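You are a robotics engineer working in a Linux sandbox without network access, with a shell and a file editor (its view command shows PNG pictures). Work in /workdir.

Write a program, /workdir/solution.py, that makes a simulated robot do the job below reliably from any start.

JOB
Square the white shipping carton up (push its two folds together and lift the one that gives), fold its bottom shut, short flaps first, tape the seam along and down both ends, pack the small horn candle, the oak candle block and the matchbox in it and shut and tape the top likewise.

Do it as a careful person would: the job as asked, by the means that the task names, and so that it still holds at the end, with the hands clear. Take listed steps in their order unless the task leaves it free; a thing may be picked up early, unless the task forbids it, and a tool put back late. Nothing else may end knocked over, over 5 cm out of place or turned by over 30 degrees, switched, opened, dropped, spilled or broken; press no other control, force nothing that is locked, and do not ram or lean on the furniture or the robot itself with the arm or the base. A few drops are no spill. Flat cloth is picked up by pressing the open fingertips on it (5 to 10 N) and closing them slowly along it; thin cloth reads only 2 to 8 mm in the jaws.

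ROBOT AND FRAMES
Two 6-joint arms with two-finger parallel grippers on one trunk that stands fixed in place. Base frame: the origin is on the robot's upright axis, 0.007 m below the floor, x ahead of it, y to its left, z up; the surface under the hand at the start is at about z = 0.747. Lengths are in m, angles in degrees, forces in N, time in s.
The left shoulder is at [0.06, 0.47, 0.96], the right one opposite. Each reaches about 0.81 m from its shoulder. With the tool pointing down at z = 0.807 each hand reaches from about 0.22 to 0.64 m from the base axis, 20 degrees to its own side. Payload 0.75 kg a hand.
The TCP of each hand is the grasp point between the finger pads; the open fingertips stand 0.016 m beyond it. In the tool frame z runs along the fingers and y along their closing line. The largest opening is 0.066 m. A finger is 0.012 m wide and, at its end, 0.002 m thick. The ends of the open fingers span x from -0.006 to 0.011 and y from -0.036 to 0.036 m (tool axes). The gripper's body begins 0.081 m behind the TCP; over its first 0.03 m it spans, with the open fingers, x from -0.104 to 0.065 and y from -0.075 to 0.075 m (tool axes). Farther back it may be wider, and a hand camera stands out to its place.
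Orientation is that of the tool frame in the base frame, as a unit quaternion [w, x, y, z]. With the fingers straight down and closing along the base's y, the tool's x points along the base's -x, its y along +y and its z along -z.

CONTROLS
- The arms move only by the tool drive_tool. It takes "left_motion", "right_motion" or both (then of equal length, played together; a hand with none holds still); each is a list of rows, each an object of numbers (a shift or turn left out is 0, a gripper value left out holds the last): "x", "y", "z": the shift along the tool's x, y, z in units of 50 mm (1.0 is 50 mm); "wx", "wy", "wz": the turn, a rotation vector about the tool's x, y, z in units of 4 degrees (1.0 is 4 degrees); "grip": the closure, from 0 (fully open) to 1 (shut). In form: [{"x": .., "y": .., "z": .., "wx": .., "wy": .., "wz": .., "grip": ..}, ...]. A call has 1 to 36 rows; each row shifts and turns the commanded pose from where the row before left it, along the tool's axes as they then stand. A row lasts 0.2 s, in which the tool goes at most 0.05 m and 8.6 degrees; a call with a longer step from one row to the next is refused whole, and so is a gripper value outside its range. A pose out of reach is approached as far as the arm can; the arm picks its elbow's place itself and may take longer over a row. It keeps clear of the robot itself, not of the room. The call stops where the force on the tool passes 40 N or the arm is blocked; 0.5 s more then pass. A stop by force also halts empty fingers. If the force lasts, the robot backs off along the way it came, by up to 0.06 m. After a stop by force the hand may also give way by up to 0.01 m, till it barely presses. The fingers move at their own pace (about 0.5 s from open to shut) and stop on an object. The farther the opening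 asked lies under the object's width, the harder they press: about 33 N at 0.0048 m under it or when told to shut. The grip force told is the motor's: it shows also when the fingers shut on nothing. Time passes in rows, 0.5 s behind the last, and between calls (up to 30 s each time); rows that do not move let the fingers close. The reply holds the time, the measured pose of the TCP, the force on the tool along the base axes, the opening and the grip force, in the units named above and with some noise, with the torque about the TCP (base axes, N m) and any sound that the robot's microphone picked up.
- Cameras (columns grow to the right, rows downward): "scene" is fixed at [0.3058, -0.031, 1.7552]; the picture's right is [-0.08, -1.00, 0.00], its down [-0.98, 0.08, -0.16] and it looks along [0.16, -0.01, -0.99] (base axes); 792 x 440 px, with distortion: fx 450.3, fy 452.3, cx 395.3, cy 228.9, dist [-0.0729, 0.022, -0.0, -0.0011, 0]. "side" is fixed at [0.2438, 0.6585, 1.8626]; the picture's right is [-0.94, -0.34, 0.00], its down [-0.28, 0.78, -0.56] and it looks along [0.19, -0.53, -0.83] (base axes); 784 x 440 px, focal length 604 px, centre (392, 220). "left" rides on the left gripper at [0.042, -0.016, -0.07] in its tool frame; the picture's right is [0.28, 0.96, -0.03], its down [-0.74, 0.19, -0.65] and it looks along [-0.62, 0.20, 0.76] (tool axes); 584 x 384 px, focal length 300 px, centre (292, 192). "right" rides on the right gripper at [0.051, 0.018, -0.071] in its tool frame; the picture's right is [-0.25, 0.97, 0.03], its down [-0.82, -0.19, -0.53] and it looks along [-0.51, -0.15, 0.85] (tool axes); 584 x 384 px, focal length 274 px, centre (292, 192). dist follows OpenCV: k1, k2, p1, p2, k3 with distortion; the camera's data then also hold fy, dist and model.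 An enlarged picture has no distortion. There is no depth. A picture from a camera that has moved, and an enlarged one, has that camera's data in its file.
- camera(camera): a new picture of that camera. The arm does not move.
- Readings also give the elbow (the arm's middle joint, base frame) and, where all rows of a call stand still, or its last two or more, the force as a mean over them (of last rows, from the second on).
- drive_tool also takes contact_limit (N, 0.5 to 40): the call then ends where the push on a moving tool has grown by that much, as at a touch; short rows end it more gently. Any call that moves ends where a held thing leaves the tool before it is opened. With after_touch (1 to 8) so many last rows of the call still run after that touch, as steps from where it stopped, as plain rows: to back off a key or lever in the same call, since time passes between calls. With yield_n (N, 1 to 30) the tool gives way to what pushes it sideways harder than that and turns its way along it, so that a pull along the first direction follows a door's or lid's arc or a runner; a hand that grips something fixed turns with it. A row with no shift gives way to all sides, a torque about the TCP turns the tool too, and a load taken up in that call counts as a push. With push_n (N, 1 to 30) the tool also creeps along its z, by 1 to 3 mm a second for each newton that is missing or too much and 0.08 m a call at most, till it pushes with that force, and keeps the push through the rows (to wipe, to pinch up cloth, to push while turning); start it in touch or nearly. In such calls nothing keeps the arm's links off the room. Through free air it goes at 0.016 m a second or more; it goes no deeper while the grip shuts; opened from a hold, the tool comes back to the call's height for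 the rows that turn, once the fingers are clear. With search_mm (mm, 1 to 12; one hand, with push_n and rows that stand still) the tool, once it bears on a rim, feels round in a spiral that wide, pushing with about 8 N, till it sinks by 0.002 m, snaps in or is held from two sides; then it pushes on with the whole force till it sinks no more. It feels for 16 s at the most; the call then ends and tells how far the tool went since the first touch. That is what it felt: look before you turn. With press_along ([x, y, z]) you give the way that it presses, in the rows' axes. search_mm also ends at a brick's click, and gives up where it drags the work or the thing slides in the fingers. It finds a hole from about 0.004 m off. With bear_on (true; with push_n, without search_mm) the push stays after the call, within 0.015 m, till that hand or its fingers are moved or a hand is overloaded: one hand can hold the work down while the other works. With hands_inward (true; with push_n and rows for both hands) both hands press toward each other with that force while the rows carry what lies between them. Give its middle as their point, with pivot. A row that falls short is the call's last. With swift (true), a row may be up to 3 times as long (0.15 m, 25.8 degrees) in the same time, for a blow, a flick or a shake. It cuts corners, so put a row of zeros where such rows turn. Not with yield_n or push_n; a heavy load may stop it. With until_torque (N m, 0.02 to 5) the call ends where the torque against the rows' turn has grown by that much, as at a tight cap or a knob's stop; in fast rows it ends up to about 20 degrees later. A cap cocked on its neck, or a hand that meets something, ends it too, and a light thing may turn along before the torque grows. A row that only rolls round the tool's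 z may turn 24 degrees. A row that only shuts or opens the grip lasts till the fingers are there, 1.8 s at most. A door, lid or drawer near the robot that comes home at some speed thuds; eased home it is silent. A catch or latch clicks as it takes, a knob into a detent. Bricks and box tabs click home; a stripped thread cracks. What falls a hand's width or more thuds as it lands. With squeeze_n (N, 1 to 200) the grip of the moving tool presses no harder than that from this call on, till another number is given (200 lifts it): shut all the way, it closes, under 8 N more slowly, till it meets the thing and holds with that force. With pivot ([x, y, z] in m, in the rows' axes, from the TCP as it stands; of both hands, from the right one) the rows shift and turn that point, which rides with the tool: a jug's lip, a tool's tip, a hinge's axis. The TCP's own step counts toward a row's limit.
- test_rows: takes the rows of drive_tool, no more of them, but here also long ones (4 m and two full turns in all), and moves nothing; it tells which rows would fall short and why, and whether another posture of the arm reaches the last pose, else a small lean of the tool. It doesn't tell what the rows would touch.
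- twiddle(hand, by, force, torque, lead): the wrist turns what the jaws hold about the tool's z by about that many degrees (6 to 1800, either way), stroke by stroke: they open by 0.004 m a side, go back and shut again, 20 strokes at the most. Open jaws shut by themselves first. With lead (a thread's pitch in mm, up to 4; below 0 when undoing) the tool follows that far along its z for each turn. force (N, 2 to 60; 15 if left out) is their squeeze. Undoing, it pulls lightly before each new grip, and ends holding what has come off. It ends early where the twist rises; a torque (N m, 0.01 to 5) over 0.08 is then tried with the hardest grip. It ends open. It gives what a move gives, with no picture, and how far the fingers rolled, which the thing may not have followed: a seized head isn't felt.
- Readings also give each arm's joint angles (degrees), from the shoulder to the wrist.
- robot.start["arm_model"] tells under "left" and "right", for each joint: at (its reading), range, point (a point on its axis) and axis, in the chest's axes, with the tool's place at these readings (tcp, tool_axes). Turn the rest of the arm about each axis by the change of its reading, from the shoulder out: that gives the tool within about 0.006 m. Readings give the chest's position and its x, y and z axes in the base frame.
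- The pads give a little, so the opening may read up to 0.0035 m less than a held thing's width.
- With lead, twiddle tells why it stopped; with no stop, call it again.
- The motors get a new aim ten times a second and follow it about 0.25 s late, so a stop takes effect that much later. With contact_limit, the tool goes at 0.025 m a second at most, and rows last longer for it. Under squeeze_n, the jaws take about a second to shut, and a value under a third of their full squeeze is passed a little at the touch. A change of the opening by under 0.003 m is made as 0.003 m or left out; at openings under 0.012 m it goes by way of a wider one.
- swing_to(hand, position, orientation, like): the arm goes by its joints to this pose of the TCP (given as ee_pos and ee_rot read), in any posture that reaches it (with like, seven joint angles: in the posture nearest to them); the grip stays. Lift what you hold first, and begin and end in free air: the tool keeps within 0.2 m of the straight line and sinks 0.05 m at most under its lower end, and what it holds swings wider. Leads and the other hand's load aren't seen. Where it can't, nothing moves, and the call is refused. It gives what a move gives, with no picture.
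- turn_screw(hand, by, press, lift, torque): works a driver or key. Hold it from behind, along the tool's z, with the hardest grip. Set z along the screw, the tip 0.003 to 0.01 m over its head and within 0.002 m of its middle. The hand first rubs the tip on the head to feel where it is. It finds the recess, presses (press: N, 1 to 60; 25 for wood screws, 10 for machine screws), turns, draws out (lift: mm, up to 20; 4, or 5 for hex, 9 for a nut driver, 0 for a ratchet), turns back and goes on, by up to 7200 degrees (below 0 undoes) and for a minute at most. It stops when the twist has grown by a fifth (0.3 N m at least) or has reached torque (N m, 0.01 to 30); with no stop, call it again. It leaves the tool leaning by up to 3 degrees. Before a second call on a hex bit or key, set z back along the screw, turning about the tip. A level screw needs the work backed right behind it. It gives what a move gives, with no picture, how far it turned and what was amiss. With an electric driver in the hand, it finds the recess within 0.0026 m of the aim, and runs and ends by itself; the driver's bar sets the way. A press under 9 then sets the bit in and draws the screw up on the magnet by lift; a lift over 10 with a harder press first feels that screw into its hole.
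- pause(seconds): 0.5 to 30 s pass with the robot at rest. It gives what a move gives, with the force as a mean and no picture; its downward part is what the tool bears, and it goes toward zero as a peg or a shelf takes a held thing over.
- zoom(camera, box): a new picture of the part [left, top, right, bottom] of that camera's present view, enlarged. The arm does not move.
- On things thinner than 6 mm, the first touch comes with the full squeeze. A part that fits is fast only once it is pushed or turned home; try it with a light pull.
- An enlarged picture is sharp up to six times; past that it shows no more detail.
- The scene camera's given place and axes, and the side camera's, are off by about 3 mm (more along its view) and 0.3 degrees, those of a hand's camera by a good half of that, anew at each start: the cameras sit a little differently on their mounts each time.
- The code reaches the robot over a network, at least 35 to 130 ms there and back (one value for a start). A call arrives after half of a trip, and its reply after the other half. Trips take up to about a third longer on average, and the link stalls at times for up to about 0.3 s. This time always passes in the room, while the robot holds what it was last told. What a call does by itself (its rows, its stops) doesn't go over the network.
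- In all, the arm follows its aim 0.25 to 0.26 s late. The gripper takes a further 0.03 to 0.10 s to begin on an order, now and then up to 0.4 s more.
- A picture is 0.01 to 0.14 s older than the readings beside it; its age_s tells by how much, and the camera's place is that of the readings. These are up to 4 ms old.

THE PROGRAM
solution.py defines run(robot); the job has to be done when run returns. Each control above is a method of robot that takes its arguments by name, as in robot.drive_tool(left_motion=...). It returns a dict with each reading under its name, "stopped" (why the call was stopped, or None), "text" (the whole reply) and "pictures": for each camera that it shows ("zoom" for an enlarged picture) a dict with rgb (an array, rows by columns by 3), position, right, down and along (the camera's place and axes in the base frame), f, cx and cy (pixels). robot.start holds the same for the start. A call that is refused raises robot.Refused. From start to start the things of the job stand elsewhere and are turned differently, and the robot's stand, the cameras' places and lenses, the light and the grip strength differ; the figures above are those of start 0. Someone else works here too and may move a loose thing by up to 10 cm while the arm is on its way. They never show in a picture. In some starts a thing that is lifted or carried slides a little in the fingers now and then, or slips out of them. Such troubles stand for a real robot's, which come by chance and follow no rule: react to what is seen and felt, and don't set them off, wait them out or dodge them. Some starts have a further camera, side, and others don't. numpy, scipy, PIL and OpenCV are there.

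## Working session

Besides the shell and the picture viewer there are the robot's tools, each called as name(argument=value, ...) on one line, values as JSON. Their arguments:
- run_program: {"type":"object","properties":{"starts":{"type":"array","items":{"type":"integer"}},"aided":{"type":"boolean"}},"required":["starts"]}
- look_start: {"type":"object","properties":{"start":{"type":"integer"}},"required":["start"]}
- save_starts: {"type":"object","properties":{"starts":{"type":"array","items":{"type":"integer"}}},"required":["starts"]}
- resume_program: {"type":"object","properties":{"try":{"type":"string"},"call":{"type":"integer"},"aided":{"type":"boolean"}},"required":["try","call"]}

Start 0 reads:
clock: 0.0
left_ee_pos: [0.2639, 0.12, 1.0865]
left_ee_rot: [-0.005, 0.002, 1.0, 0.01]
left_ft_force: [-0.6, 0.3, 0.0]
left_ft_torque: [0.03, 0.02, -0.02]
left_width: 0.0661
left_gripper_force: 0.0
left_joint angles: [59.8, 10.3, 0.0, 71.7, 0.0, 99.3, 59.5]
left_elbow: [0.117, 0.373, 1.2441]
right_ee_pos: [0.3342, -0.1106, 1.0081]
right_ee_rot: [-0.006, -0.003, 1.0, -0.009]
right_ft_force: [0.2, -0.3, -0.2]
right_ft_torque: [0.03, 0.0, 0.01]
right_width: 0.0661
right_gripper_force: 0.1
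right_joint angles: [52.7, 19.6, 0.0, 73.2, 0.0, 88.4, 52.4]
right_elbow: [0.1549, -0.345, 1.2229]
chest position: [0.0001, 0.0, 0.96]
chest axes: [[1.0, 0.0002, 0.0], [-0.0002, 1.0, 0.0], [0.0, 0.0, 1.0]]
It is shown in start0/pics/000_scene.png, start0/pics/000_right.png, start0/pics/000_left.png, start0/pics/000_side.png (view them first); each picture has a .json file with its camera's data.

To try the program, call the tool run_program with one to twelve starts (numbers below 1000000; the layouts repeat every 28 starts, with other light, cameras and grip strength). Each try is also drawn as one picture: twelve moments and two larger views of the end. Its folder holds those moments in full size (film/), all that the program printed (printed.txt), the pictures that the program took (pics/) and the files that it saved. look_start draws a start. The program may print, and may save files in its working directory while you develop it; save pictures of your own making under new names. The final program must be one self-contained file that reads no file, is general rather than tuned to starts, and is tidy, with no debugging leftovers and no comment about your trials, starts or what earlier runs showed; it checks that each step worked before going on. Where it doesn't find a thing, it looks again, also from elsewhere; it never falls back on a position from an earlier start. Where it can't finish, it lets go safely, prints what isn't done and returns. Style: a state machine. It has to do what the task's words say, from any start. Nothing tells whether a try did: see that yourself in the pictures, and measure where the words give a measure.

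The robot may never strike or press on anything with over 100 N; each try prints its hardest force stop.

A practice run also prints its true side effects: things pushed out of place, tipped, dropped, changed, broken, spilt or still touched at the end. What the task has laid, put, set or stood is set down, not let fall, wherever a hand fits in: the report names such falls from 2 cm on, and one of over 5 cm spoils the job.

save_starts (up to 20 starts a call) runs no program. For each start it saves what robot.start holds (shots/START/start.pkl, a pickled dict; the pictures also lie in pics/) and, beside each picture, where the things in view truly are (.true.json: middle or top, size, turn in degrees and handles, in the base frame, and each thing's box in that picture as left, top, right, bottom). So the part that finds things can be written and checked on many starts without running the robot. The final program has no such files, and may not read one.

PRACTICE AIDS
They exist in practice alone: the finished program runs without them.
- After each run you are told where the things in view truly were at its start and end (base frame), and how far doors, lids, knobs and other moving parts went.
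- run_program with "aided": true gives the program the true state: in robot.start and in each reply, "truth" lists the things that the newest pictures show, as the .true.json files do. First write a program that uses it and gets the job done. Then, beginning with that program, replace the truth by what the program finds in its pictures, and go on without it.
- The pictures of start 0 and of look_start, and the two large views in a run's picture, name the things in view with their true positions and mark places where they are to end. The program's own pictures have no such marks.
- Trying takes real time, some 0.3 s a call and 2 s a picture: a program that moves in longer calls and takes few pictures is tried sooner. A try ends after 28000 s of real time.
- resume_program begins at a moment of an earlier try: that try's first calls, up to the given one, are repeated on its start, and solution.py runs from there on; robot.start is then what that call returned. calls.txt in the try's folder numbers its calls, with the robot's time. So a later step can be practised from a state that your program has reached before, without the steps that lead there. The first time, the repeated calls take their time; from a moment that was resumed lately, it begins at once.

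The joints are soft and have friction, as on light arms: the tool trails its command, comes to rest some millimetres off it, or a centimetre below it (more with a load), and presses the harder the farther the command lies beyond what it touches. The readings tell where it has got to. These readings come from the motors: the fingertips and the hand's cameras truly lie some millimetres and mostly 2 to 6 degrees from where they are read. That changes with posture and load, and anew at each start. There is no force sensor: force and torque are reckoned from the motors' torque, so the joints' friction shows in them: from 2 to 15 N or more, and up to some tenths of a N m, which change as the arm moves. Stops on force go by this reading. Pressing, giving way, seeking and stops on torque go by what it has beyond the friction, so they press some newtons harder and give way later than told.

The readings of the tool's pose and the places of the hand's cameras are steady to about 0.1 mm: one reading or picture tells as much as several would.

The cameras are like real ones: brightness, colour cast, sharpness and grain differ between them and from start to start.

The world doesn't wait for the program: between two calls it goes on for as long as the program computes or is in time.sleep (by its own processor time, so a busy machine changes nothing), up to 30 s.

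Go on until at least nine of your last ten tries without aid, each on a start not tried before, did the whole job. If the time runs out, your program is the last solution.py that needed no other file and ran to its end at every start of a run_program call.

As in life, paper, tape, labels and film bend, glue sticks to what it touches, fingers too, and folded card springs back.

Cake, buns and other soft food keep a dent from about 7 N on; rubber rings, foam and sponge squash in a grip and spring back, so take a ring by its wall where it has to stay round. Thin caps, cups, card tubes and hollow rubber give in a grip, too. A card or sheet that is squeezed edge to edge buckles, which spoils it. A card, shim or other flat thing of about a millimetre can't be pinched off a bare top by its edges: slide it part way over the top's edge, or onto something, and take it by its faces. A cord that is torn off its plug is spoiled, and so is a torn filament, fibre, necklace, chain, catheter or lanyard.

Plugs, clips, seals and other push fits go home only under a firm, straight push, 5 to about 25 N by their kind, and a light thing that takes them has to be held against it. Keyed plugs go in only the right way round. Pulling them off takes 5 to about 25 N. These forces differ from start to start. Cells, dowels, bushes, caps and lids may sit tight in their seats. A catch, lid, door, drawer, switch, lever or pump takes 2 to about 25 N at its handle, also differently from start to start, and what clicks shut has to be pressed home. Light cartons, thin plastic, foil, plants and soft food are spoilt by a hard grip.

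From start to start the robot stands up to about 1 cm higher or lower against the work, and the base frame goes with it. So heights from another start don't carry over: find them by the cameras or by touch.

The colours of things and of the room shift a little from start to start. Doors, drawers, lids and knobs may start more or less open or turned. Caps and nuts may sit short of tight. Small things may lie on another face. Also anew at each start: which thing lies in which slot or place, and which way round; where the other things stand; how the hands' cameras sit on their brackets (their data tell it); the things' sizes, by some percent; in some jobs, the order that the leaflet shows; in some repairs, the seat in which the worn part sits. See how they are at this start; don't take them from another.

```bash
cd /workdir; ls -laR . | head -50; cat start0/pics/*.json; nproc; free -g
```

```text
.:
total 16
drwxr-xr-x  4 agent agent 4096 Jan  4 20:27 .
drwxr-xr-x 22 root  root  4096 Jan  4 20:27 ..
drwxr-xr-x  2 agent agent 4096 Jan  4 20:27 pics
drwxr-xr-x  3 agent agent 4096 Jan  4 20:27 start0

./pics:
total 8
drwxr-xr-x 2 agent agent 4096 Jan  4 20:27 .
drwxr-xr-x 4 agent agent 4096 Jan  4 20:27 ..

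./start0:
total 12
drwxr-xr-x 3 agent agent 4096 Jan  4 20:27 .
drwxr-xr-x 4 agent agent 4096 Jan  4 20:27 ..
drwxr-xr-x 2 agent agent 4096 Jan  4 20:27 pics

./start0/pics:
total 1632
drwxr-xr-x 2 agent agent   4096 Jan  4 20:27 .
drwxr-xr-x 3 agent agent   4096 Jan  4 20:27 ..
-rw-r--r-- 1 agent agent    197 Jan  1  1970 000_left.json
-rw-r--r-- 1 agent agent 393717 Jan  1  1970 000_left.png
-rw-r--r-- 1 agent agent    200 Jan  1  1970 000_right.json
-rw-r--r-- 1 agent agent 314278 Jan  1  1970 000_right.png
-rw-r--r-- 1 agent agent    274 Jan  1  1970 000_scene.json
-rw-r--r-- 1 agent agent 465711 Jan  1  1970 000_scene.png
-rw-r--r-- 1 agent agent    199 Jan  1  1970 000_side.json
-rw-r--r-- 1 agent agent 464464 Jan  1  1970 000_side.png
{"position": [0.2229, 0.1029, 1.1553], "right": [-0.2722, 0.9609, 0.0495], "down": [0.7448, 0.1779, 0.6431], "along": [0.6092, 0.212, -0.7641], "f": 300.3, "cx": 292.0, "cy": 192.0, "age_s": 0.018}{"position": [0.2835, -0.0903, 1.0784], "right": [0.2407, 0.9695, -0.0453], "down": [0.831, -0.1817, 0.5258], "along": [0.5016, -0.1643, -0.8494], "f": 274.5, "cx": 292.0, "cy": 192.0, "age_s": 0.035}{"position": [0.3058, -0.031, 1.7552], "right": [-0.0789, -0.9969, 0.0], "down": [-0.9833, 0.0779, -0.1644], "along": [0.1639, -0.013, -0.9864], "f": 450.3, "cx": 395.3, "cy": 228.9, "fy": 452.3, "dist": [-0.0729, 0.022, -0.0, -0.0011, 0], "model": "radial", "age_s": 0.036}{"position": [0.2438, 0.6585, 1.8626], "right": [-0.9406, -0.3394, 0.0], "down": [-0.2813, 0.7797, -0.5595], "along": [0.1899, -0.5262, -0.8289], "f": 604.4, "cx": 392.0, "cy": 220.0, "age_s": 0.024}2
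               total        used        free      shared  buff/cache   available
Mem:               3           0           3           0           0           3
Swap:              0           0           0
```

View /workdir/start0/pics/000_scene.png

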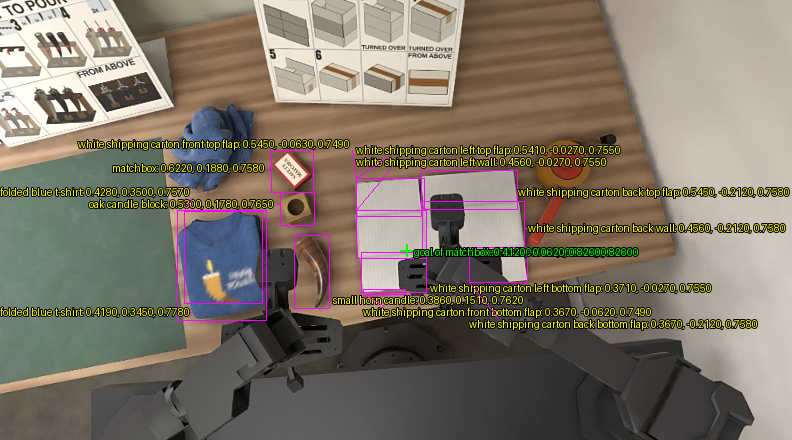

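View /workdir/start0/pics/000_side.png

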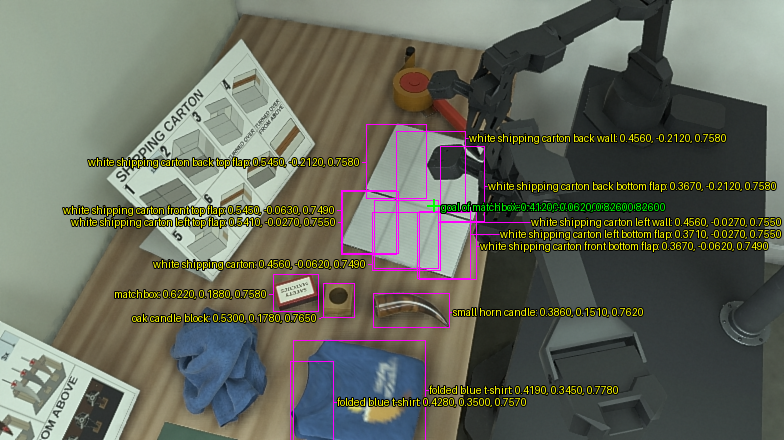

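View /workdir/start0/pics/000_left.png

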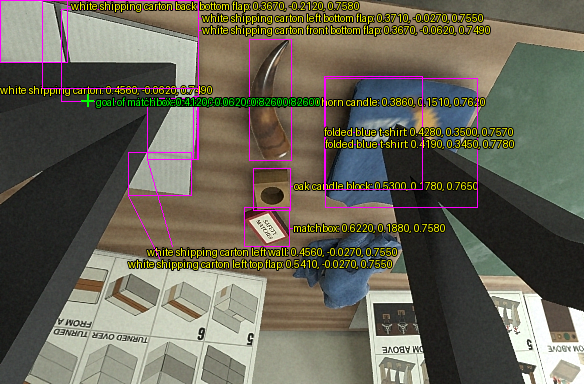

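View /workdir/start0/pics/000_right.png

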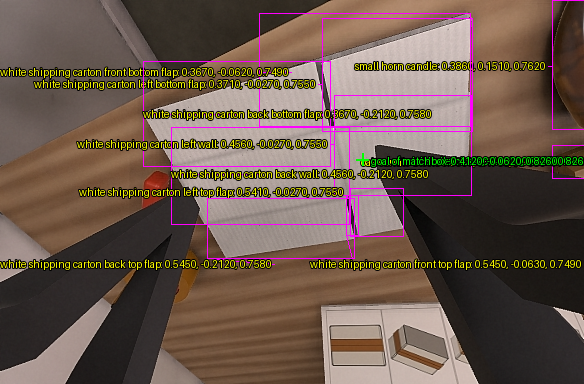

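save_starts(starts=[0,1,2,3,4,5,6,7,8,9,10,11,12,13,14,15,16,17,18,19])

```text
shots/0: start.pkl, pics/000_scene.true.json, pics/000_right.true.json, pics/000_left.true.json, pics/000_side.true.json
shots/1: start.pkl, pics/000_scene.true.json, pics/000_right.true.json, pics/000_left.true.json, pics/000_side.true.json
shots/2: start.pkl, pics/000_scene.true.json, pics/000_right.true.json, pics/000_left.true.json, pics/000_side.true.json
shots/3: start.pkl, pics/000_scene.true.json, pics/000_right.true.json, pics/000_left.true.json, pics/000_side.true.json
shots/4: start.pkl, pics/000_scene.true.json, pics/000_right.true.json, pics/000_left.true.json, pics/000_side.true.json
shots/5: start.pkl, pics/000_scene.true.json, pics/000_right.true.json, pics/000_left.true.json, pics/000_side.true.json
shots/6: start.pkl, pics/000_scene.true.json, pics/000_right.true.json, pics/000_left.true.json, pics/000_side.true.json
shots/7: start.pkl, pics/000_scene.true.json, pics/000_right.true.json, pics/000_left.true.json, pics/000_side.true.json
shots/8: start.pkl, pics/000_scene.true.json, pics/000_right.true.json, pics/000_left.true.json, pics/000_side.true.json
shots/9: start.pkl, pics/000_scene.true.json, pics/000_right.true.json, pics/000_left.true.json, pics/000_side.true.json
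shots/10: start.pkl, pics/000_scene.true.json, pics/000_right.true.json, pics/000_left.true.json, pics/000_side.true.json
shots/11: start.pkl, pics/000_scene.true.json, pics/000_right.true.json, pics/000_left.true.json, pics/000_side.true.json
shots/12: start.pkl, pics/000_scene.true.json, pics/000_right.true.json, pics/000_left.true.json, pics/000_side.true.json
shots/13: start.pkl, pics/000_scene.true.json, pics/000_right.true.json, pics/000_left.true.json, pics/000_side.true.json
shots/14: start.pkl, pics/000_scene.true.json, pics/000_right.true.json, pics/000_left.true.json, pics/000_side.true.json
shots/15: start.pkl, pics/000_scene.true.json, pics/000_right.true.json, pics/000_left.true.json, pics/000_side.true.json
shots/16: start.pkl, pics/000_scene.true.json, pics/000_right.true.json, pics/000_left.true.json, pics/000_side.true.json
shots/17: start.pkl, pics/000_scene.true.json, pics/000_right.true.json, pics/000_left.true.json, pics/000_side.true.json
shots/18: start.pkl, pics/000_scene.true.json, pics/000_right.true.json, pics/000_left.true.json, pics/000_side.true.json
shots/19: start.pkl, pics/000_scene.true.json, pics/000_right.true.json, pics/000_left.true.json, pics/000_side.true.json
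```

save_starts(starts=[20,21,22,23,24,25,26,27])

```text
shots/20: start.pkl, pics/000_scene.true.json, pics/000_right.true.json, pics/000_left.true.json, pics/000_side.true.json
shots/21: start.pkl, pics/000_scene.true.json, pics/000_right.true.json, pics/000_left.true.json, pics/000_side.true.json
shots/22: start.pkl, pics/000_scene.true.json, pics/000_right.true.json, pics/000_left.true.json, pics/000_side.true.json
shots/23: start.pkl, pics/000_scene.true.json, pics/000_right.true.json, pics/000_left.true.json, pics/000_side.true.json
shots/24: start.pkl, pics/000_scene.true.json, pics/000_right.true.json, pics/000_left.true.json, pics/000_side.true.json
shots/25: start.pkl, pics/000_scene.true.json, pics/000_right.true.json, pics/000_left.true.json, pics/000_side.true.json
shots/26: start.pkl, pics/000_scene.true.json, pics/000_right.true.json, pics/000_left.true.json, pics/000_side.true.json
shots/27: start.pkl, pics/000_scene.true.json, pics/000_right.true.json, pics/000_left.true.json, pics/000_side.true.json
```

```bash
cd /workdir; ls shots/0 shots/0/pics; python3 -c "
import json,pickle
d=json.load(open('shots/0/pics/000_scene.true.json'))
print(type(d))
for t in (d if isinstance(d,list) else d.items()): print(t)
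s=pickle.load(open('shots/0/start.pkl','rb'))
for k,v in s.items():
    if k!='pictures': print(k,':',v)
for k,v in s['pictures'].items(): print(k,{a:(b if a!='rgb' else b.shape) for a,b in v.items()})
"; python3 -c "import cv2,scipy,numpy,sys;print(cv2.__version__,scipy.__version__,numpy.__version__,sys.version)"; pip list 2>/dev/null
```

```text
shots/0:
pics
start.pkl

shots/0/pics:
000_left.json
000_left.png
000_left.true.json
000_right.json
000_right.png
000_right.true.json
000_scene.json
000_scene.png
000_scene.true.json
000_side.json
000_side.png
000_side.true.json
<class 'dict'>
('time_s', 0.0)
('things', [{'name': 'white shipping carton', 'centre': [0.456, -0.062, 0.749], 'size': [0.22, 0.101, 0.004], 'yaw': -90.0, 'tilt': 0, 'foot_top_z': [0.747, 0.751]}, {'name': 'small horn candle', 'centre': [0.386, 0.151, 0.762], 'size': [0.092, 0.045, 0.135], 'yaw': 123.0, 'tilt': 86, 'foot_top_z': [0.728, 0.796], 'box': [294, 235, 329, 308]}, {'name': 'white shipping carton inside', 'top': [0.412, -0.062, 0.826], 'size': [0.208, 0.138], 'yaw': -90.0}, {'name': 'oak candle block', 'centre': [0.53, 0.178, 0.765], 'size': [0.055, 0.055, 0.036], 'yaw': -73.0, 'tilt': 0, 'foot_top_z': [0.747, 0.784], 'box': [280, 192, 314, 225]}, {'name': 'matchbox', 'centre': [0.622, 0.188, 0.758], 'size': [0.08, 0.051, 0.021], 'yaw': 39.0, 'tilt': 0, 'foot_top_z': [0.747, 0.768], 'box': [271, 150, 313, 192]}, {'name': 'white shipping carton front bottom flap', 'centre': [0.367, -0.062, 0.749], 'handles': [[0.338, -0.027, 0.749]], 'moves': 'turns', 'axis': [0.0, 1.0, 0.0], 'pivot': [0.406, -0.062, 0.749], 'now': 0.0, 'shut_open': [90.0, 0.0], 'box': [363, 289, 405, 294]}, {'name': 'white shipping carton left bottom flap', 'centre': [0.371, -0.027, 0.755], 'handles': [[0.342, -0.051, 0.756]],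 'moves': 'turns', 'axis': [0.0, -1.0, 0.03], 'pivot': [0.41, -0.027, 0.755], 'now': 0.0, 'shut_open': [90.0, 0.0], 'box': [361, 252, 426, 292]}, {'name': 'white shipping carton back bottom flap', 'centre': [0.367, -0.212, 0.758], 'handles': [[0.337, -0.248, 0.758]], 'moves': 'turns', 'axis': [0.0, -1.0, 0.0], 'pivot': [0.405, -0.212, 0.758], 'now': 0.0, 'shut_open': [90.0, 0.0], 'box': [469, 247, 527, 282]}, {'name': 'white shipping carton left wall', 'centre': [0.456, -0.027, 0.755], 'moves': 'turns', 'axis': [-1.0, 0.0, 0.0], 'pivot': [0.456, -0.102, 0.756], 'now': 2.0, 'shut_open': [90.0, 0.0], 'box': [356, 210, 426, 258]}, {'name': 'white shipping carton back wall', 'centre': [0.456, -0.212, 0.758], 'moves': 'turns', 'axis': [-1.0, 0.0, 0.0], 'pivot': [0.456, -0.322, 0.756], 'now': 178.0, 'shut_open': [90.0, 0.0], 'box': [422, 201, 524, 254]}, {'name': 'white shipping carton left top flap', 'centre': [0.541, -0.027, 0.755], 'handles': [[0.571, -0.027, 0.755]], 'moves': 'turns', 'axis': [0.0, 1.0, -0.03], 'pivot': [0.503, -0.027, 0.755], 'now': 0.0, 'shut_open': [90.0, 0.0], 'box': [356, 178, 421, 216]}, {'name': 'white shipping carton front top flap', 'centre': [0.545, -0.063, 0.749], 'handles': [[0.575, -0.063, 0.749]], 'moves': 'turns', 'axis': [0.0, -1.0, 0.0], 'pivot': [0.507, -0.063, 0.749], 'now': 0.0, 'shut_open': [90.0, 0.0], 'box': [356, 178, 424, 210]}, {'name': 'white shipping carton back top flap', 'centre': [0.545, -0.212, 0.758], 'handles': [[0.575, -0.212, 0.758]], 'moves': 'turns', 'axis': [0.0, 1.0, 0.0], 'pivot': [0.507, -0.212, 0.758], 'now': 0.0, 'shut_open': [90.0, 0.0], 'box': [421, 170, 517, 209]}, {'name': 'folded blue t-shirt', 'centre': [0.419, 0.345, 0.778], 'size': [0.189, 0.229, 0.021], 'yaw': -82.0, 'tilt': 0, 'foot_top_z': [0.768, 0.789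], 'box': [177, 210, 266, 320]}, {'name': 'folded blue t-shirt', 'centre': [0.428, 0.35, 0.757], 'size': [0.189, 0.229, 0.021], 'yaw': -85.0, 'tilt': 0, 'foot_top_z': [0.745, 0.77], 'box': [184, 211, 262, 303]}])
stopped : None
text : clock: 0.0
left_ee_pos: [0.2639, 0.12, 1.0865]
left_ee_rot: [-0.005, 0.002, 1.0, 0.01]
left_ft_force: [-0.6, 0.3, 0.0]
left_ft_torque: [0.03, 0.02, -0.02]
left_width: 0.0661
left_gripper_force: 0.0
left_joint angles: [59.8, 10.3, 0.0, 71.7, 0.0, 99.3, 59.5]
left_elbow: [0.117, 0.373, 1.2441]
right_ee_pos: [0.3342, -0.1106, 1.0081]
right_ee_rot: [-0.006, -0.003, 1.0, -0.009]
right_ft_force: [0.2, -0.3, -0.2]
right_ft_torque: [0.03, 0.0, 0.01]
right_width: 0.0661
right_gripper_force: 0.1
right_joint angles: [52.7, 19.6, 0.0, 73.2, 0.0, 88.4, 52.4]
right_elbow: [0.1549, -0.345, 1.2229]
chest position: [0.0001, 0.0, 0.96]
chest axes: [[1.0, 0.0002, 0.0], [-0.0002, 1.0, 0.0], [0.0, 0.0, 1.0]]
clock : 0.0
left_ee_pos : [0.2639, 0.12, 1.0865]
left_ee_rot : [-0.005, 0.002, 1.0, 0.01]
left_ft_force : [-0.6, 0.3, 0.0]
left_ft_torque : [0.03, 0.02, -0.02]
left_width : 0.0661
left_gripper_force : 0.0
left_joint angles : [59.8, 10.3, 0.0, 71.7, 0.0, 99.3, 59.5]
left_elbow : [0.117, 0.373, 1.2441]
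right_ee_pos : [0.3342, -0.1106, 1.0081]
right_ee_rot : [-0.006, -0.003, 1.0, -0.009]
right_ft_force : [0.2, -0.3, -0.2]
right_ft_torque : [0.03, 0.0, 0.01]
right_width : 0.0661
right_gripper_force : 0.1
right_joint angles : [52.7, 19.6, 0.0, 73.2, 0.0, 88.4, 52.4]
right_elbow : [0.1549, -0.345, 1.2229]
chest position : [0.0001, 0.0, 0.96]
chest axes : [[1.0, 0.0002, 0.0], [-0.0002, 1.0, 0.0], [0.0, 0.0, 1.0]]
arm_model : {'left': {'at': [59.76, 10.35, 0.0, 71.67, 0.0, 99.28, 59.48], 'range': [[-175.0, 175.0], [-104.0, 70.0], [0.0, 0.0], [2.0, 178.0], [-175.0, 175.0], [-105.0, 126.0], [-175.0, 175.0]], 'point': [[0.06, 0.47, -0.0481], [0.06, 0.47, 0.0], [0.06, 0.47, 0.0], [0.1166, 0.3728, 0.2844], [0.2164, 0.2017, 0.3122], [0.2662, 0.1162, 0.3261], [0.265, 0.1182, 0.2214]], 'axis': [[0.0, 0.0, -1.0], [0.864, 0.5036, 0.0], [0.0, 0.0, 0.0], [0.864, 0.5036, 0.0], [-0.4987, 0.8556, -0.1389], [0.864, 0.5035, -0.0001], [0.0115, -0.0195, 0.9997]], 'slides': [False, False, False, False, False, False, False], 'tcp': [0.264, 0.1201, 0.1264], 'tool_axes': [[-0.9999, 0.004, 0.0108], [0.0042, 0.9998, 0.0195], [-0.0107, 0.0195, -0.9998]]}, 'right': {'at': [52.7, 19.6, 0.0, 73.23, -0.01, 88.45, 52.38], 'range': [[-175.0, 175.0], [-104.0, 70.0], [0.0, 0.0], [2.0, 178.0], [-175.0, 175.0], [-105.0, 126.0], [-175.0, 175.0]], 'point': [[0.06, -0.47, -0.048], [0.06, -0.47, 0.0], [0.06, -0.47, 0.0], [0.155, -0.3453, 0.2626], [0.276, -0.1864, 0.2527], [0.3366, -0.107, 0.2478], [0.3352, -0.1088, 0.1431]], 'axis': [[0.0, 0.0, 1.0], [-0.7955, 0.606, 0.0], [0.0, 0.0, 0.0], [-0.7955, 0.606, 0.0], [0.6052, 0.7945, -0.0494], [-0.7955, 0.606, -0.0002], [-0.0134, -0.0179, -0.9998]], 'slides': [False, False, False, False, False, False, False], 'tcp': [0.334, -0.1105, 0.0481], 'tool_axes': [[-0.9999, -0.0047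, 0.0127], [-0.005, 0.9998, -0.0178], [-0.0126, -0.0179, -0.9998]]}}
scene {'position': array([ 0.3058, -0.031 ,  1.7552]), 'right': array([-0.0789, -0.9969,  0.    ]), 'down': array([-0.9833,  0.0779, -0.1644]), 'along': array([ 0.1639, -0.013 , -0.9864]), 'f': 450.3, 'cx': 395.3, 'cy': 228.9, 'fy': 452.3, 'dist': array([-0.0729,  0.022 , -0.    , -0.0011,  0.    ]), 'model': 'radial', 'age_s': 0.036, 'rgb': (440, 792, 3)}
right {'position': array([ 0.2835, -0.0903,  1.0784]), 'right': array([ 0.2407,  0.9695, -0.0453]), 'down': array([ 0.831 , -0.1817,  0.5258]), 'along': array([ 0.5016, -0.1643, -0.8494]), 'f': 274.5, 'cx': 292.0, 'cy': 192.0, 'age_s': 0.035, 'rgb': (384, 584, 3)}
left {'position': array([0.2229, 0.1029, 1.1553]), 'right': array([-0.2722,  0.9609,  0.0495]), 'down': array([0.7448, 0.1779, 0.6431]), 'along': array([ 0.6092,  0.212 , -0.7641]), 'f': 300.3, 'cx': 292.0, 'cy': 192.0, 'age_s': 0.018, 'rgb': (384, 584, 3)}
side {'position': array([0.2438, 0.6585, 1.8626]), 'right': array([-0.9406, -0.3394,  0.    ]), 'down': array([-0.2813,  0.7797, -0.5595]), 'along': array([ 0.1899, -0.5262, -0.8289]), 'f': 604.4, 'cx': 392.0, 'cy': 220.0, 'age_s': 0.024, 'rgb': (440, 784, 3)}
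4.12.0 1.16.1 2.3.5 3.13.15 (main, Aug  5 2026, 12:25:43) [GCC 15.3.0]
```

```bash
cd /workdir; mkdir -p tools v; cat > tools/mont.py <<'E'
import sys,cv2,numpy as np
def mont(files,out,cols=3,scale=1.0,labels=None):
    ims=[cv2.imread(f) if isinstance(f,str) else f for f in files]
    ims=[cv2.resize(i,None,fx=scale,fy=scale,interpolation=cv2.INTER_AREA if scale<1 else cv2.INTER_CUBIC) for i in ims]
    h=max(i.shape[0] for i in ims);w=max(i.shape[1] for i in ims)
    rows=(len(ims)+cols-1)//cols
    M=np.zeros((rows*h,cols*w,3),np.uint8)
    for k,i in enumerate(ims):
        r,c=divmod(k,cols)
        M[r*h:r*h+i.shape[0],c*w:c*w+i.shape[1]]=i
        l=labels[k] if labels else (files[k][-28:] if isinstance(files[k],str) else str(k))
        cv2.putText(M,l,(c*w+3,r*h+14),0,0.45,(0,0,0),3);cv2.putText(M,l,(c*w+3,r*h+14),0,0.45,(0,255,255),1)
    cv2.imwrite(out,M)
if __name__=='__main__':
    mont(sys.argv[4:],sys.argv[1],int(sys.argv[2]),float(sys.argv[3]))
E
python3 tools/mont.py v/a.jpg 3 0.8 $(for i in 0 1 2 3 4 5 6 7 8 9 10 11; do echo shots/$i/pics/000_scene.png; done)
python3 - <<'E'
import json,pickle
for i in range(28):
    s=pickle.load(open(f'shots/{i}/start.pkl','rb'))
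    th={}
    for c in s['pictures']:
        for t in json.load(open(f'shots/{i}/pics/000_{c}.true.json'))['things']: th[t['name']]=t
    print(i,list(s['pictures']),s['left_ee_pos'],s['right_ee_pos'])
    for n,t in th.items():
        if 'flap' in n or 'wall' in n or 'shirt' in n: continue
        print('   ',n,t.get('centre',t.get('top')),t.get('size'),t.get('yaw'),t.get('tilt'))
    if i>3: break
E
```

```text
0 ['scene', 'right', 'left', 'side'] [0.2639, 0.12, 1.0865] [0.3342, -0.1106, 1.0081]
    white shipping carton [0.456, -0.062, 0.749] [0.22, 0.101, 0.004] -90.0 0
    small horn candle [0.386, 0.151, 0.762] [0.092, 0.045, 0.135] 123.0 86
    white shipping carton inside [0.412, -0.062, 0.826] [0.208, 0.138] -90.0 None
    oak candle block [0.53, 0.178, 0.765] [0.055, 0.055, 0.036] -73.0 0
    matchbox [0.622, 0.188, 0.758] [0.08, 0.051, 0.021] 39.0 0
1 ['scene', 'right', 'left', 'side'] [0.2821, 0.0615, 1.0396] [0.3862, -0.2671, 1.065]
    white shipping carton [0.356, -0.119, 0.741] [0.22, 0.101, 0.004] -93.0 0
    small horn candle [0.415, 0.104, 0.753] [0.08, 0.039, 0.118] 102.0 86
    white shipping carton inside [0.311, -0.116, 0.818] [0.208, 0.138] -93.0 None
    oak candle block [0.556, -0.028, 0.759] [0.057, 0.057, 0.038] -55.0 0
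    matchbox [0.536, 0.094, 0.75] [0.076, 0.049, 0.021] -122.0 0
    red tape gun [0.484, -0.416, 0.769] [0.307, 0.125, 0.058] -16.0 0
2 ['scene', 'right', 'left', 'side'] [0.3427, 0.2404, 1.0534] [0.285, -0.0426, 1.0758]
    white shipping carton [0.461, 0.027, 0.739] [0.22, 0.101, 0.004] -88.0 0
    small horn candle [0.392, 0.221, 0.75] [0.08, 0.039, 0.117] 119.0 86
    white shipping carton inside [0.417, 0.026, 0.815] [0.208, 0.138] -88.0 None
    oak candle block [0.59, 0.253, 0.756] [0.058, 0.058, 0.039] 78.0 0
    matchbox [0.576, 0.166, 0.747] [0.072, 0.046, 0.021] 165.0 0
3 ['scene', 'right', 'left', 'side'] [0.2811, 0.0695, 1.074] [0.355, -0.2197, 0.9886]
    white shipping carton [0.401, -0.091, 0.747] [0.22, 0.101, 0.004] -67.0 0
    small horn candle [0.372, 0.076, 0.759] [0.081, 0.04, 0.119] 115.0 86
    white shipping carton inside [0.36, -0.109, 0.824] [0.208, 0.138] -67.0 None
    oak candle block [0.522, 0.054, 0.764] [0.054, 0.054, 0.036] -68.0 0
    matchbox [0.597, -0.052, 0.757] [0.078, 0.05, 0.023] 46.0 0
    red tape gun [0.557, -0.511, 0.775] [0.307, 0.125, 0.058] -22.0 0
4 ['scene', 'right', 'left', 'side'] [0.3511, 0.0267, 0.9616] [0.4129, -0.285, 0.9867]
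    white shipping carton [0.362, -0.171, 0.747] [0.22, 0.101, 0.004] -96.0 0
    small horn candle [0.371, 0.019, 0.759] [0.086, 0.042, 0.126] 79.0 86
    white shipping carton inside [0.318, -0.166, 0.823] [0.208, 0.138] -96.0 None
    oak candle block [0.515, 0.002, 0.763] [0.054, 0.054, 0.036] 52.0 0
    matchbox [0.603, -0.111, 0.755] [0.079, 0.05, 0.021] -165.0 0
    red tape gun [0.424, -0.555, 0.774] [0.307, 0.125, 0.058] -23.0 0
```

View /workdir/v/a.jpg

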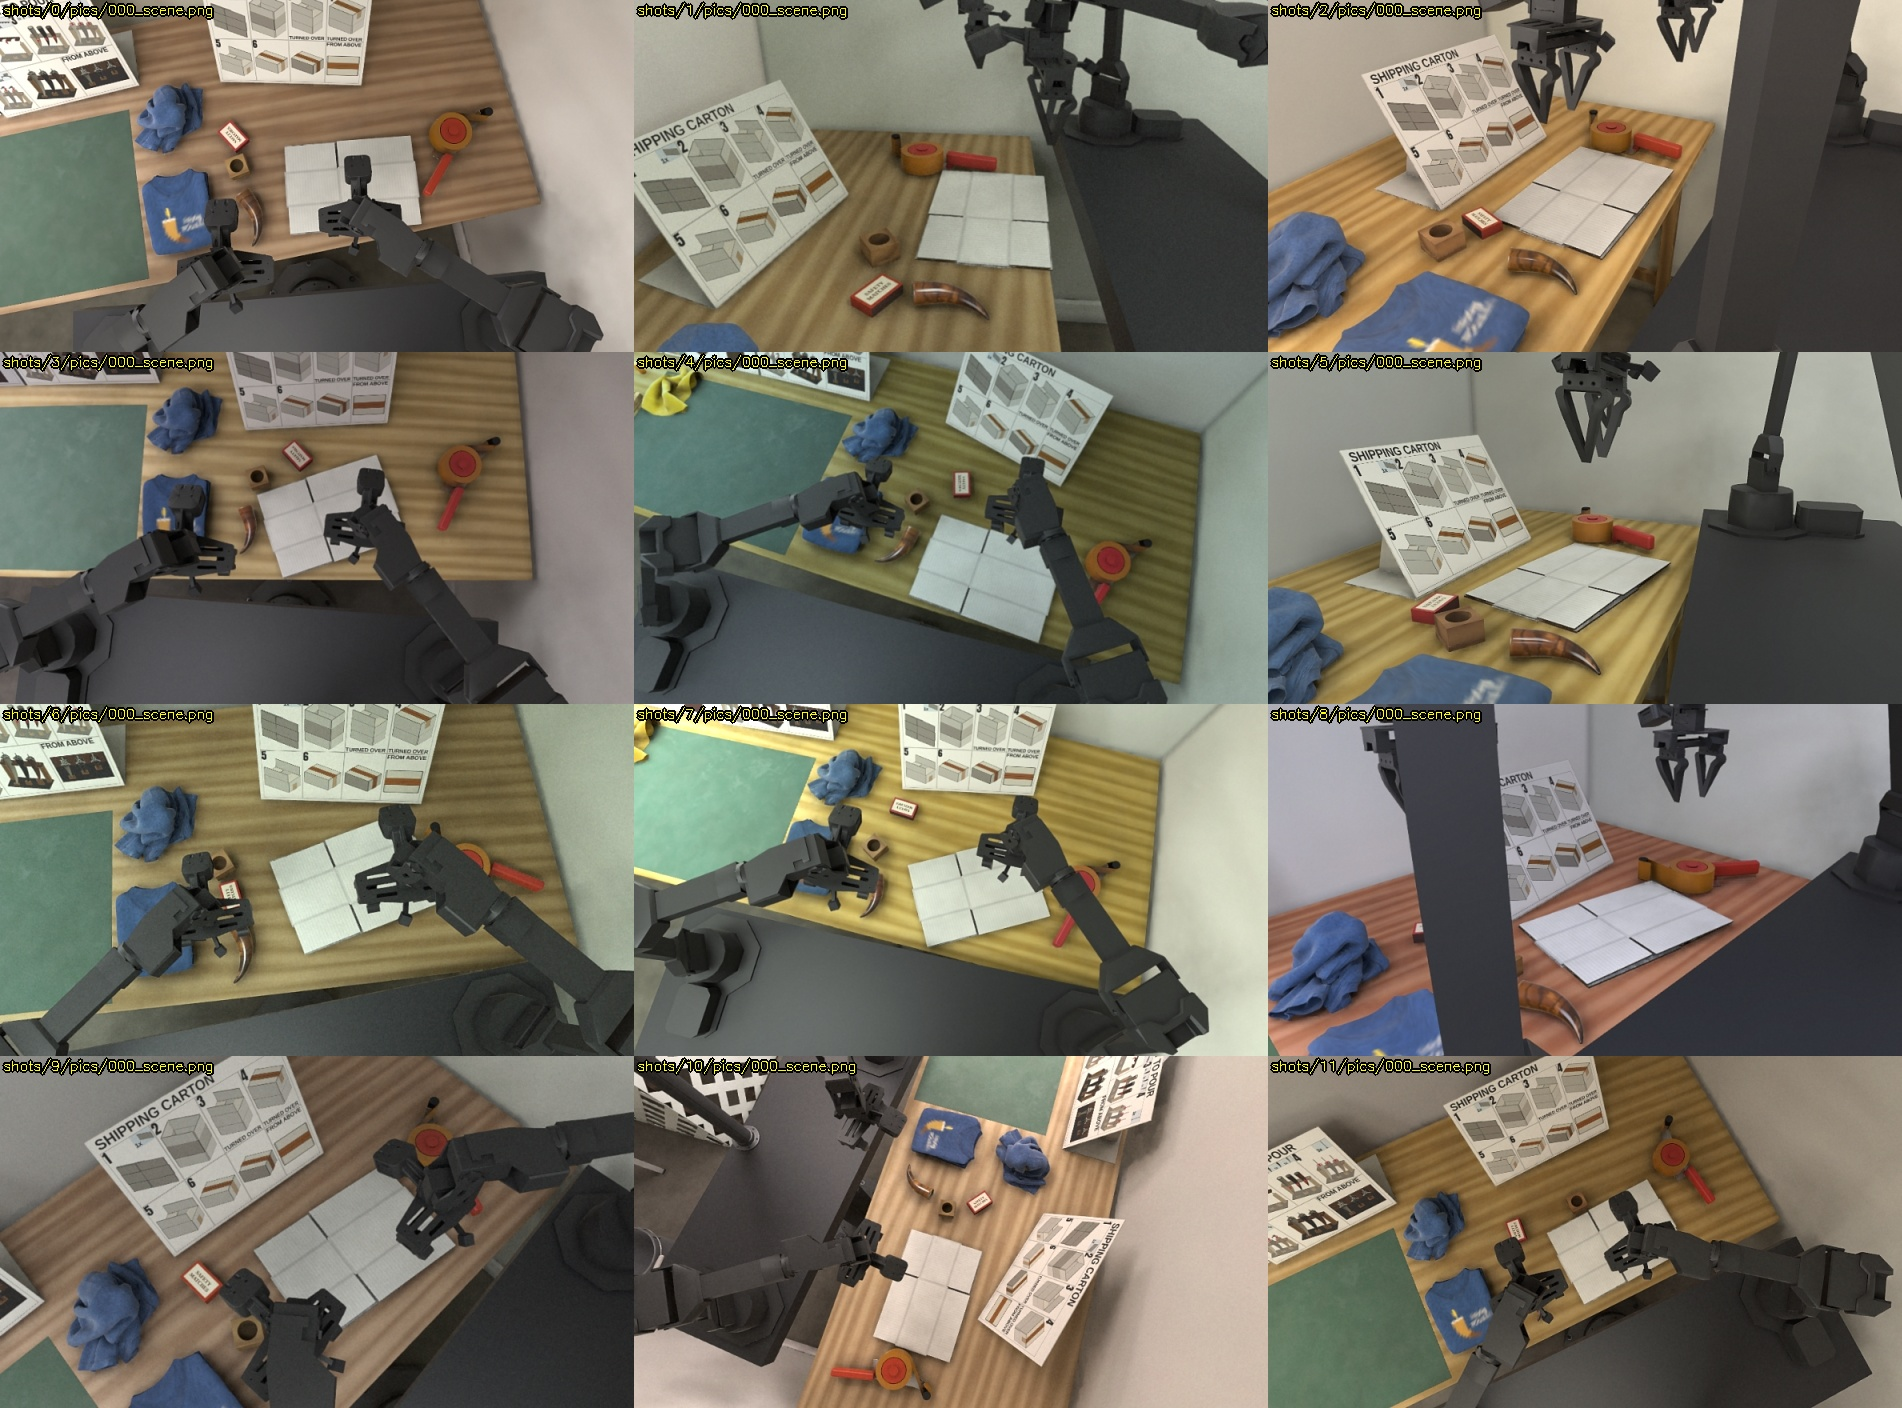

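```bash
cd /workdir; python3 tools/mont.py v/a.jpg 4 0.62 $(for i in $(seq 12 27); do echo shots/$i/pics/000_scene.png; done)
python3 - <<'E'
import json,pickle
for i in range(28):
    s=pickle.load(open(f'shots/{i}/start.pkl','rb'))
    th={}
    for c in s['pictures']:
        for t in json.load(open(f'shots/{i}/pics/000_{c}.true.json'))['things']: th[t['name']]=t
    o=f"{i} {len(s['pictures'])} "
    for n in ['white shipping carton','small horn candle','oak candle block','matchbox','red tape gun']:
        t=th.get(n)
        if t: o+=f"{n.split()[-1][:4]} {t['centre']} {t['yaw']:.0f} | "
    print(o, th['white shipping carton']['size'] if 'white shipping carton' in th else None)
    if i==1: print(th['red tape gun']); 
    for n in th:
        if not any(k in n for k in ['carton','candle','match','t-shirt','tape gun']): print('     ',th[n])
E
```

```text
0 4 cart [0.456, -0.062, 0.749] -90 | cand [0.386, 0.151, 0.762] 123 | bloc [0.53, 0.178, 0.765] -73 | matc [0.622, 0.188, 0.758] 39 |  [0.22, 0.101, 0.004]
1 4 cart [0.356, -0.119, 0.741] -93 | cand [0.415, 0.104, 0.753] 102 | bloc [0.556, -0.028, 0.759] -55 | matc [0.536, 0.094, 0.75] -122 | gun [0.484, -0.416, 0.769] -16 |  [0.22, 0.101, 0.004]
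{'name': 'red tape gun', 'centre': [0.484, -0.416, 0.769], 'size': [0.307, 0.125, 0.058], 'yaw': -16.0, 'tilt': 0, 'foot_top_z': [0.74, 0.798], 'handles': [[0.389, -0.407, 0.769]], 'box': [384, 170, 466, 207]}
2 4 cart [0.461, 0.027, 0.739] -88 | cand [0.392, 0.221, 0.75] 119 | bloc [0.59, 0.253, 0.756] 78 | matc [0.576, 0.166, 0.747] 165 |  [0.22, 0.101, 0.004]
3 4 cart [0.401, -0.091, 0.747] -67 | cand [0.372, 0.076, 0.759] 115 | bloc [0.522, 0.054, 0.764] -68 | matc [0.597, -0.052, 0.757] 46 | gun [0.557, -0.511, 0.775] -22 |  [0.22, 0.101, 0.004]
4 4 cart [0.362, -0.171, 0.747] -96 | cand [0.371, 0.019, 0.759] 79 | bloc [0.515, 0.002, 0.763] 52 | matc [0.603, -0.111, 0.755] -165 | gun [0.424, -0.555, 0.774] -23 |  [0.22, 0.101, 0.004]
5 4 cart [0.432, -0.222, 0.74] -107 | cand [0.349, 0.006, 0.752] 110 | bloc [0.508, -0.013, 0.757] 51 | matc [0.592, -0.078, 0.75] 90 | gun [0.42, -0.58, 0.767] -36 |  [0.22, 0.101, 0.004]
6 4 cart [0.435, -0.17, 0.748] -80 | cand [0.331, 0.066, 0.76] 105 | bloc [0.55, 0.078, 0.764] -68 | matc [0.467, 0.063, 0.757] 7 | gun [0.413, -0.546, 0.775] 55 |  [0.22, 0.101, 0.004]
7 4 cart [0.357, -0.093, 0.741] -64 | cand [0.308, 0.14, 0.752] 108 | bloc [0.453, 0.166, 0.758] 56 | matc [0.598, 0.111, 0.75] 83 | gun [0.42, -0.44, 0.768] -21 |  [0.22, 0.101, 0.004]
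8 4 cart [0.45, -0.018, 0.737] -100 | cand [0.33, 0.202, 0.748] 118 | bloc [0.478, 0.188, 0.753] -82 | matc [0.685, 0.206, 0.746] 58 |  [0.22, 0.101, 0.004]
9 4 cart [0.458, -0.079, 0.733] -102 | cand [0.353, 0.104, 0.745] 84 | bloc [0.477, 0.131, 0.751] -123 | matc [0.627, 0.124, 0.743] 179 | gun [0.433, -0.446, 0.761] -27 |  [0.22, 0.101, 0.004]
10 4 cart [0.529, -0.157, 0.744] -86 | cand [0.352, 0.102, 0.756] 83 | bloc [0.482, 0.048, 0.759] -77 | matc [0.575, 0.112, 0.753] 56 | gun [0.496, -0.499, 0.771] 17 |  [0.22, 0.101, 0.004]
11 4 cart [0.387, -0.065, 0.74] -86 | cand [0.344, 0.174, 0.752] 117 | bloc [0.553, -0.077, 0.755] -87 | matc [0.551, 0.133, 0.749] -3 | gun [0.524, -0.424, 0.767] 7 |  [0.22, 0.101, 0.004]
12 4 cart [0.34, -0.157, 0.737] -99 | cand [0.397, 0.062, 0.748] 84 | bloc [0.538, -0.135, 0.752] 125 | matc [0.559, 0.068, 0.746] -149 | gun [0.415, -0.524, 0.764] 44 |  [0.22, 0.101, 0.004]
13 4 cart [0.422, -0.112, 0.746] -73 | cand [0.382, 0.089, 0.759] 85 | bloc [0.607, 0.105, 0.762] 13 | matc [0.62, -0.125, 0.755] 137 | gun [0.475, -0.538, 0.773] 59 |  [0.22, 0.101, 0.004]
14 4 cart [0.407, -0.069, 0.735] -106 | cand [0.333, 0.117, 0.747] 116 | bloc [0.453, 0.102, 0.751] -85 | matc [0.573, 0.04, 0.745] -84 |  [0.22, 0.101, 0.004]
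15 4 cart [0.377, -0.145, 0.737] -72 | cand [0.292, 0.064, 0.749] 108 | bloc [0.48, 0.049, 0.754] 35 | matc [0.583, -0.096, 0.747] 109 | gun [0.486, -0.542, 0.765] 44 |  [0.22, 0.101, 0.004]
16 4 cart [0.413, -0.042, 0.749] -86 | cand [0.347, 0.204, 0.761] 101 | bloc [0.468, 0.191, 0.767] 91 | matc [0.601, 0.223, 0.758] -92 |  [0.22, 0.101, 0.004]
17 4 cart [0.393, -0.178, 0.741] 7 | cand [0.458, 0.003, 0.753] 132 | bloc [0.392, 0.144, 0.757] -20 | matc [0.588, 0.098, 0.751] 36 | gun [0.465, -0.411, 0.768] -7 |  [0.22, 0.101, 0.004]
18 4 cart [0.438, -0.034, 0.736] -93 | cand [0.381, 0.151, 0.747] 123 | bloc [0.538, 0.172, 0.752] 32 | matc [0.648, 0.156, 0.745] 55 | gun [0.467, -0.401, 0.763] 52 |  [0.22, 0.101, 0.004]
19 4 cart [0.473, -0.065, 0.738] -78 | cand [0.449, 0.12, 0.751] 92 | bloc [0.573, 0.132, 0.754] -87 | matc [0.661, 0.121, 0.748] 54 |  [0.22, 0.101, 0.004]
20 4 cart [0.408, -0.061, 0.732] -98 | cand [0.331, 0.153, 0.745] 111 | bloc [0.475, 0.133, 0.749] -149 | matc [0.614, 0.172, 0.741] -145 | gun [0.37, -0.43, 0.759] -37 |  [0.22, 0.101, 0.004]
21 4 cart [0.42, -0.103, 0.745] -71 | cand [0.335, 0.105, 0.758] 115 | bloc [0.469, 0.07, 0.761] -8 | matc [0.579, 0.126, 0.755] -175 |  [0.22, 0.101, 0.004]
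22 4 cart [0.486, 0.02, 0.747] -120 | cand [0.35, 0.227, 0.759] 104 | bloc [0.514, 0.277, 0.763] -171 | matc [0.651, 0.234, 0.756] 69 |  [0.22, 0.101, 0.004]
23 4 cart [0.47, -0.087, 0.751] -69 | cand [0.418, 0.156, 0.764] 107 | bloc [0.552, 0.164, 0.768] -91 | matc [0.684, 0.154, 0.76] 35 |  [0.22, 0.101, 0.004]
24 4 cart [0.414, -0.097, 0.75] -93 | cand [0.376, 0.108, 0.763] 106 | bloc [0.568, 0.101, 0.766] -91 | matc [0.583, 0.008, 0.76] -83 | gun [0.574, -0.507, 0.778] 46 |  [0.22, 0.101, 0.004]
25 4 cart [0.455, -0.055, 0.741] -80 | cand [0.368, 0.165, 0.752] 113 | bloc [0.626, 0.224, 0.758] 49 | matc [0.522, 0.116, 0.751] 35 |  [0.22, 0.101, 0.004]
26 4 cart [0.403, -0.142, 0.735] -89 | cand [0.382, 0.113, 0.747] 100 | bloc [0.593, 0.138, 0.75] 23 | matc [0.498, 0.051, 0.744] 152 |  [0.22, 0.101, 0.004]
27 4 cand [0.335, -0.006, 0.759] 93 | bloc [0.512, -0.02, 0.764] 62 | matc [0.618, -0.061, 0.756] 133 | gun [0.366, -0.597, 0.774] 32 |  None
```

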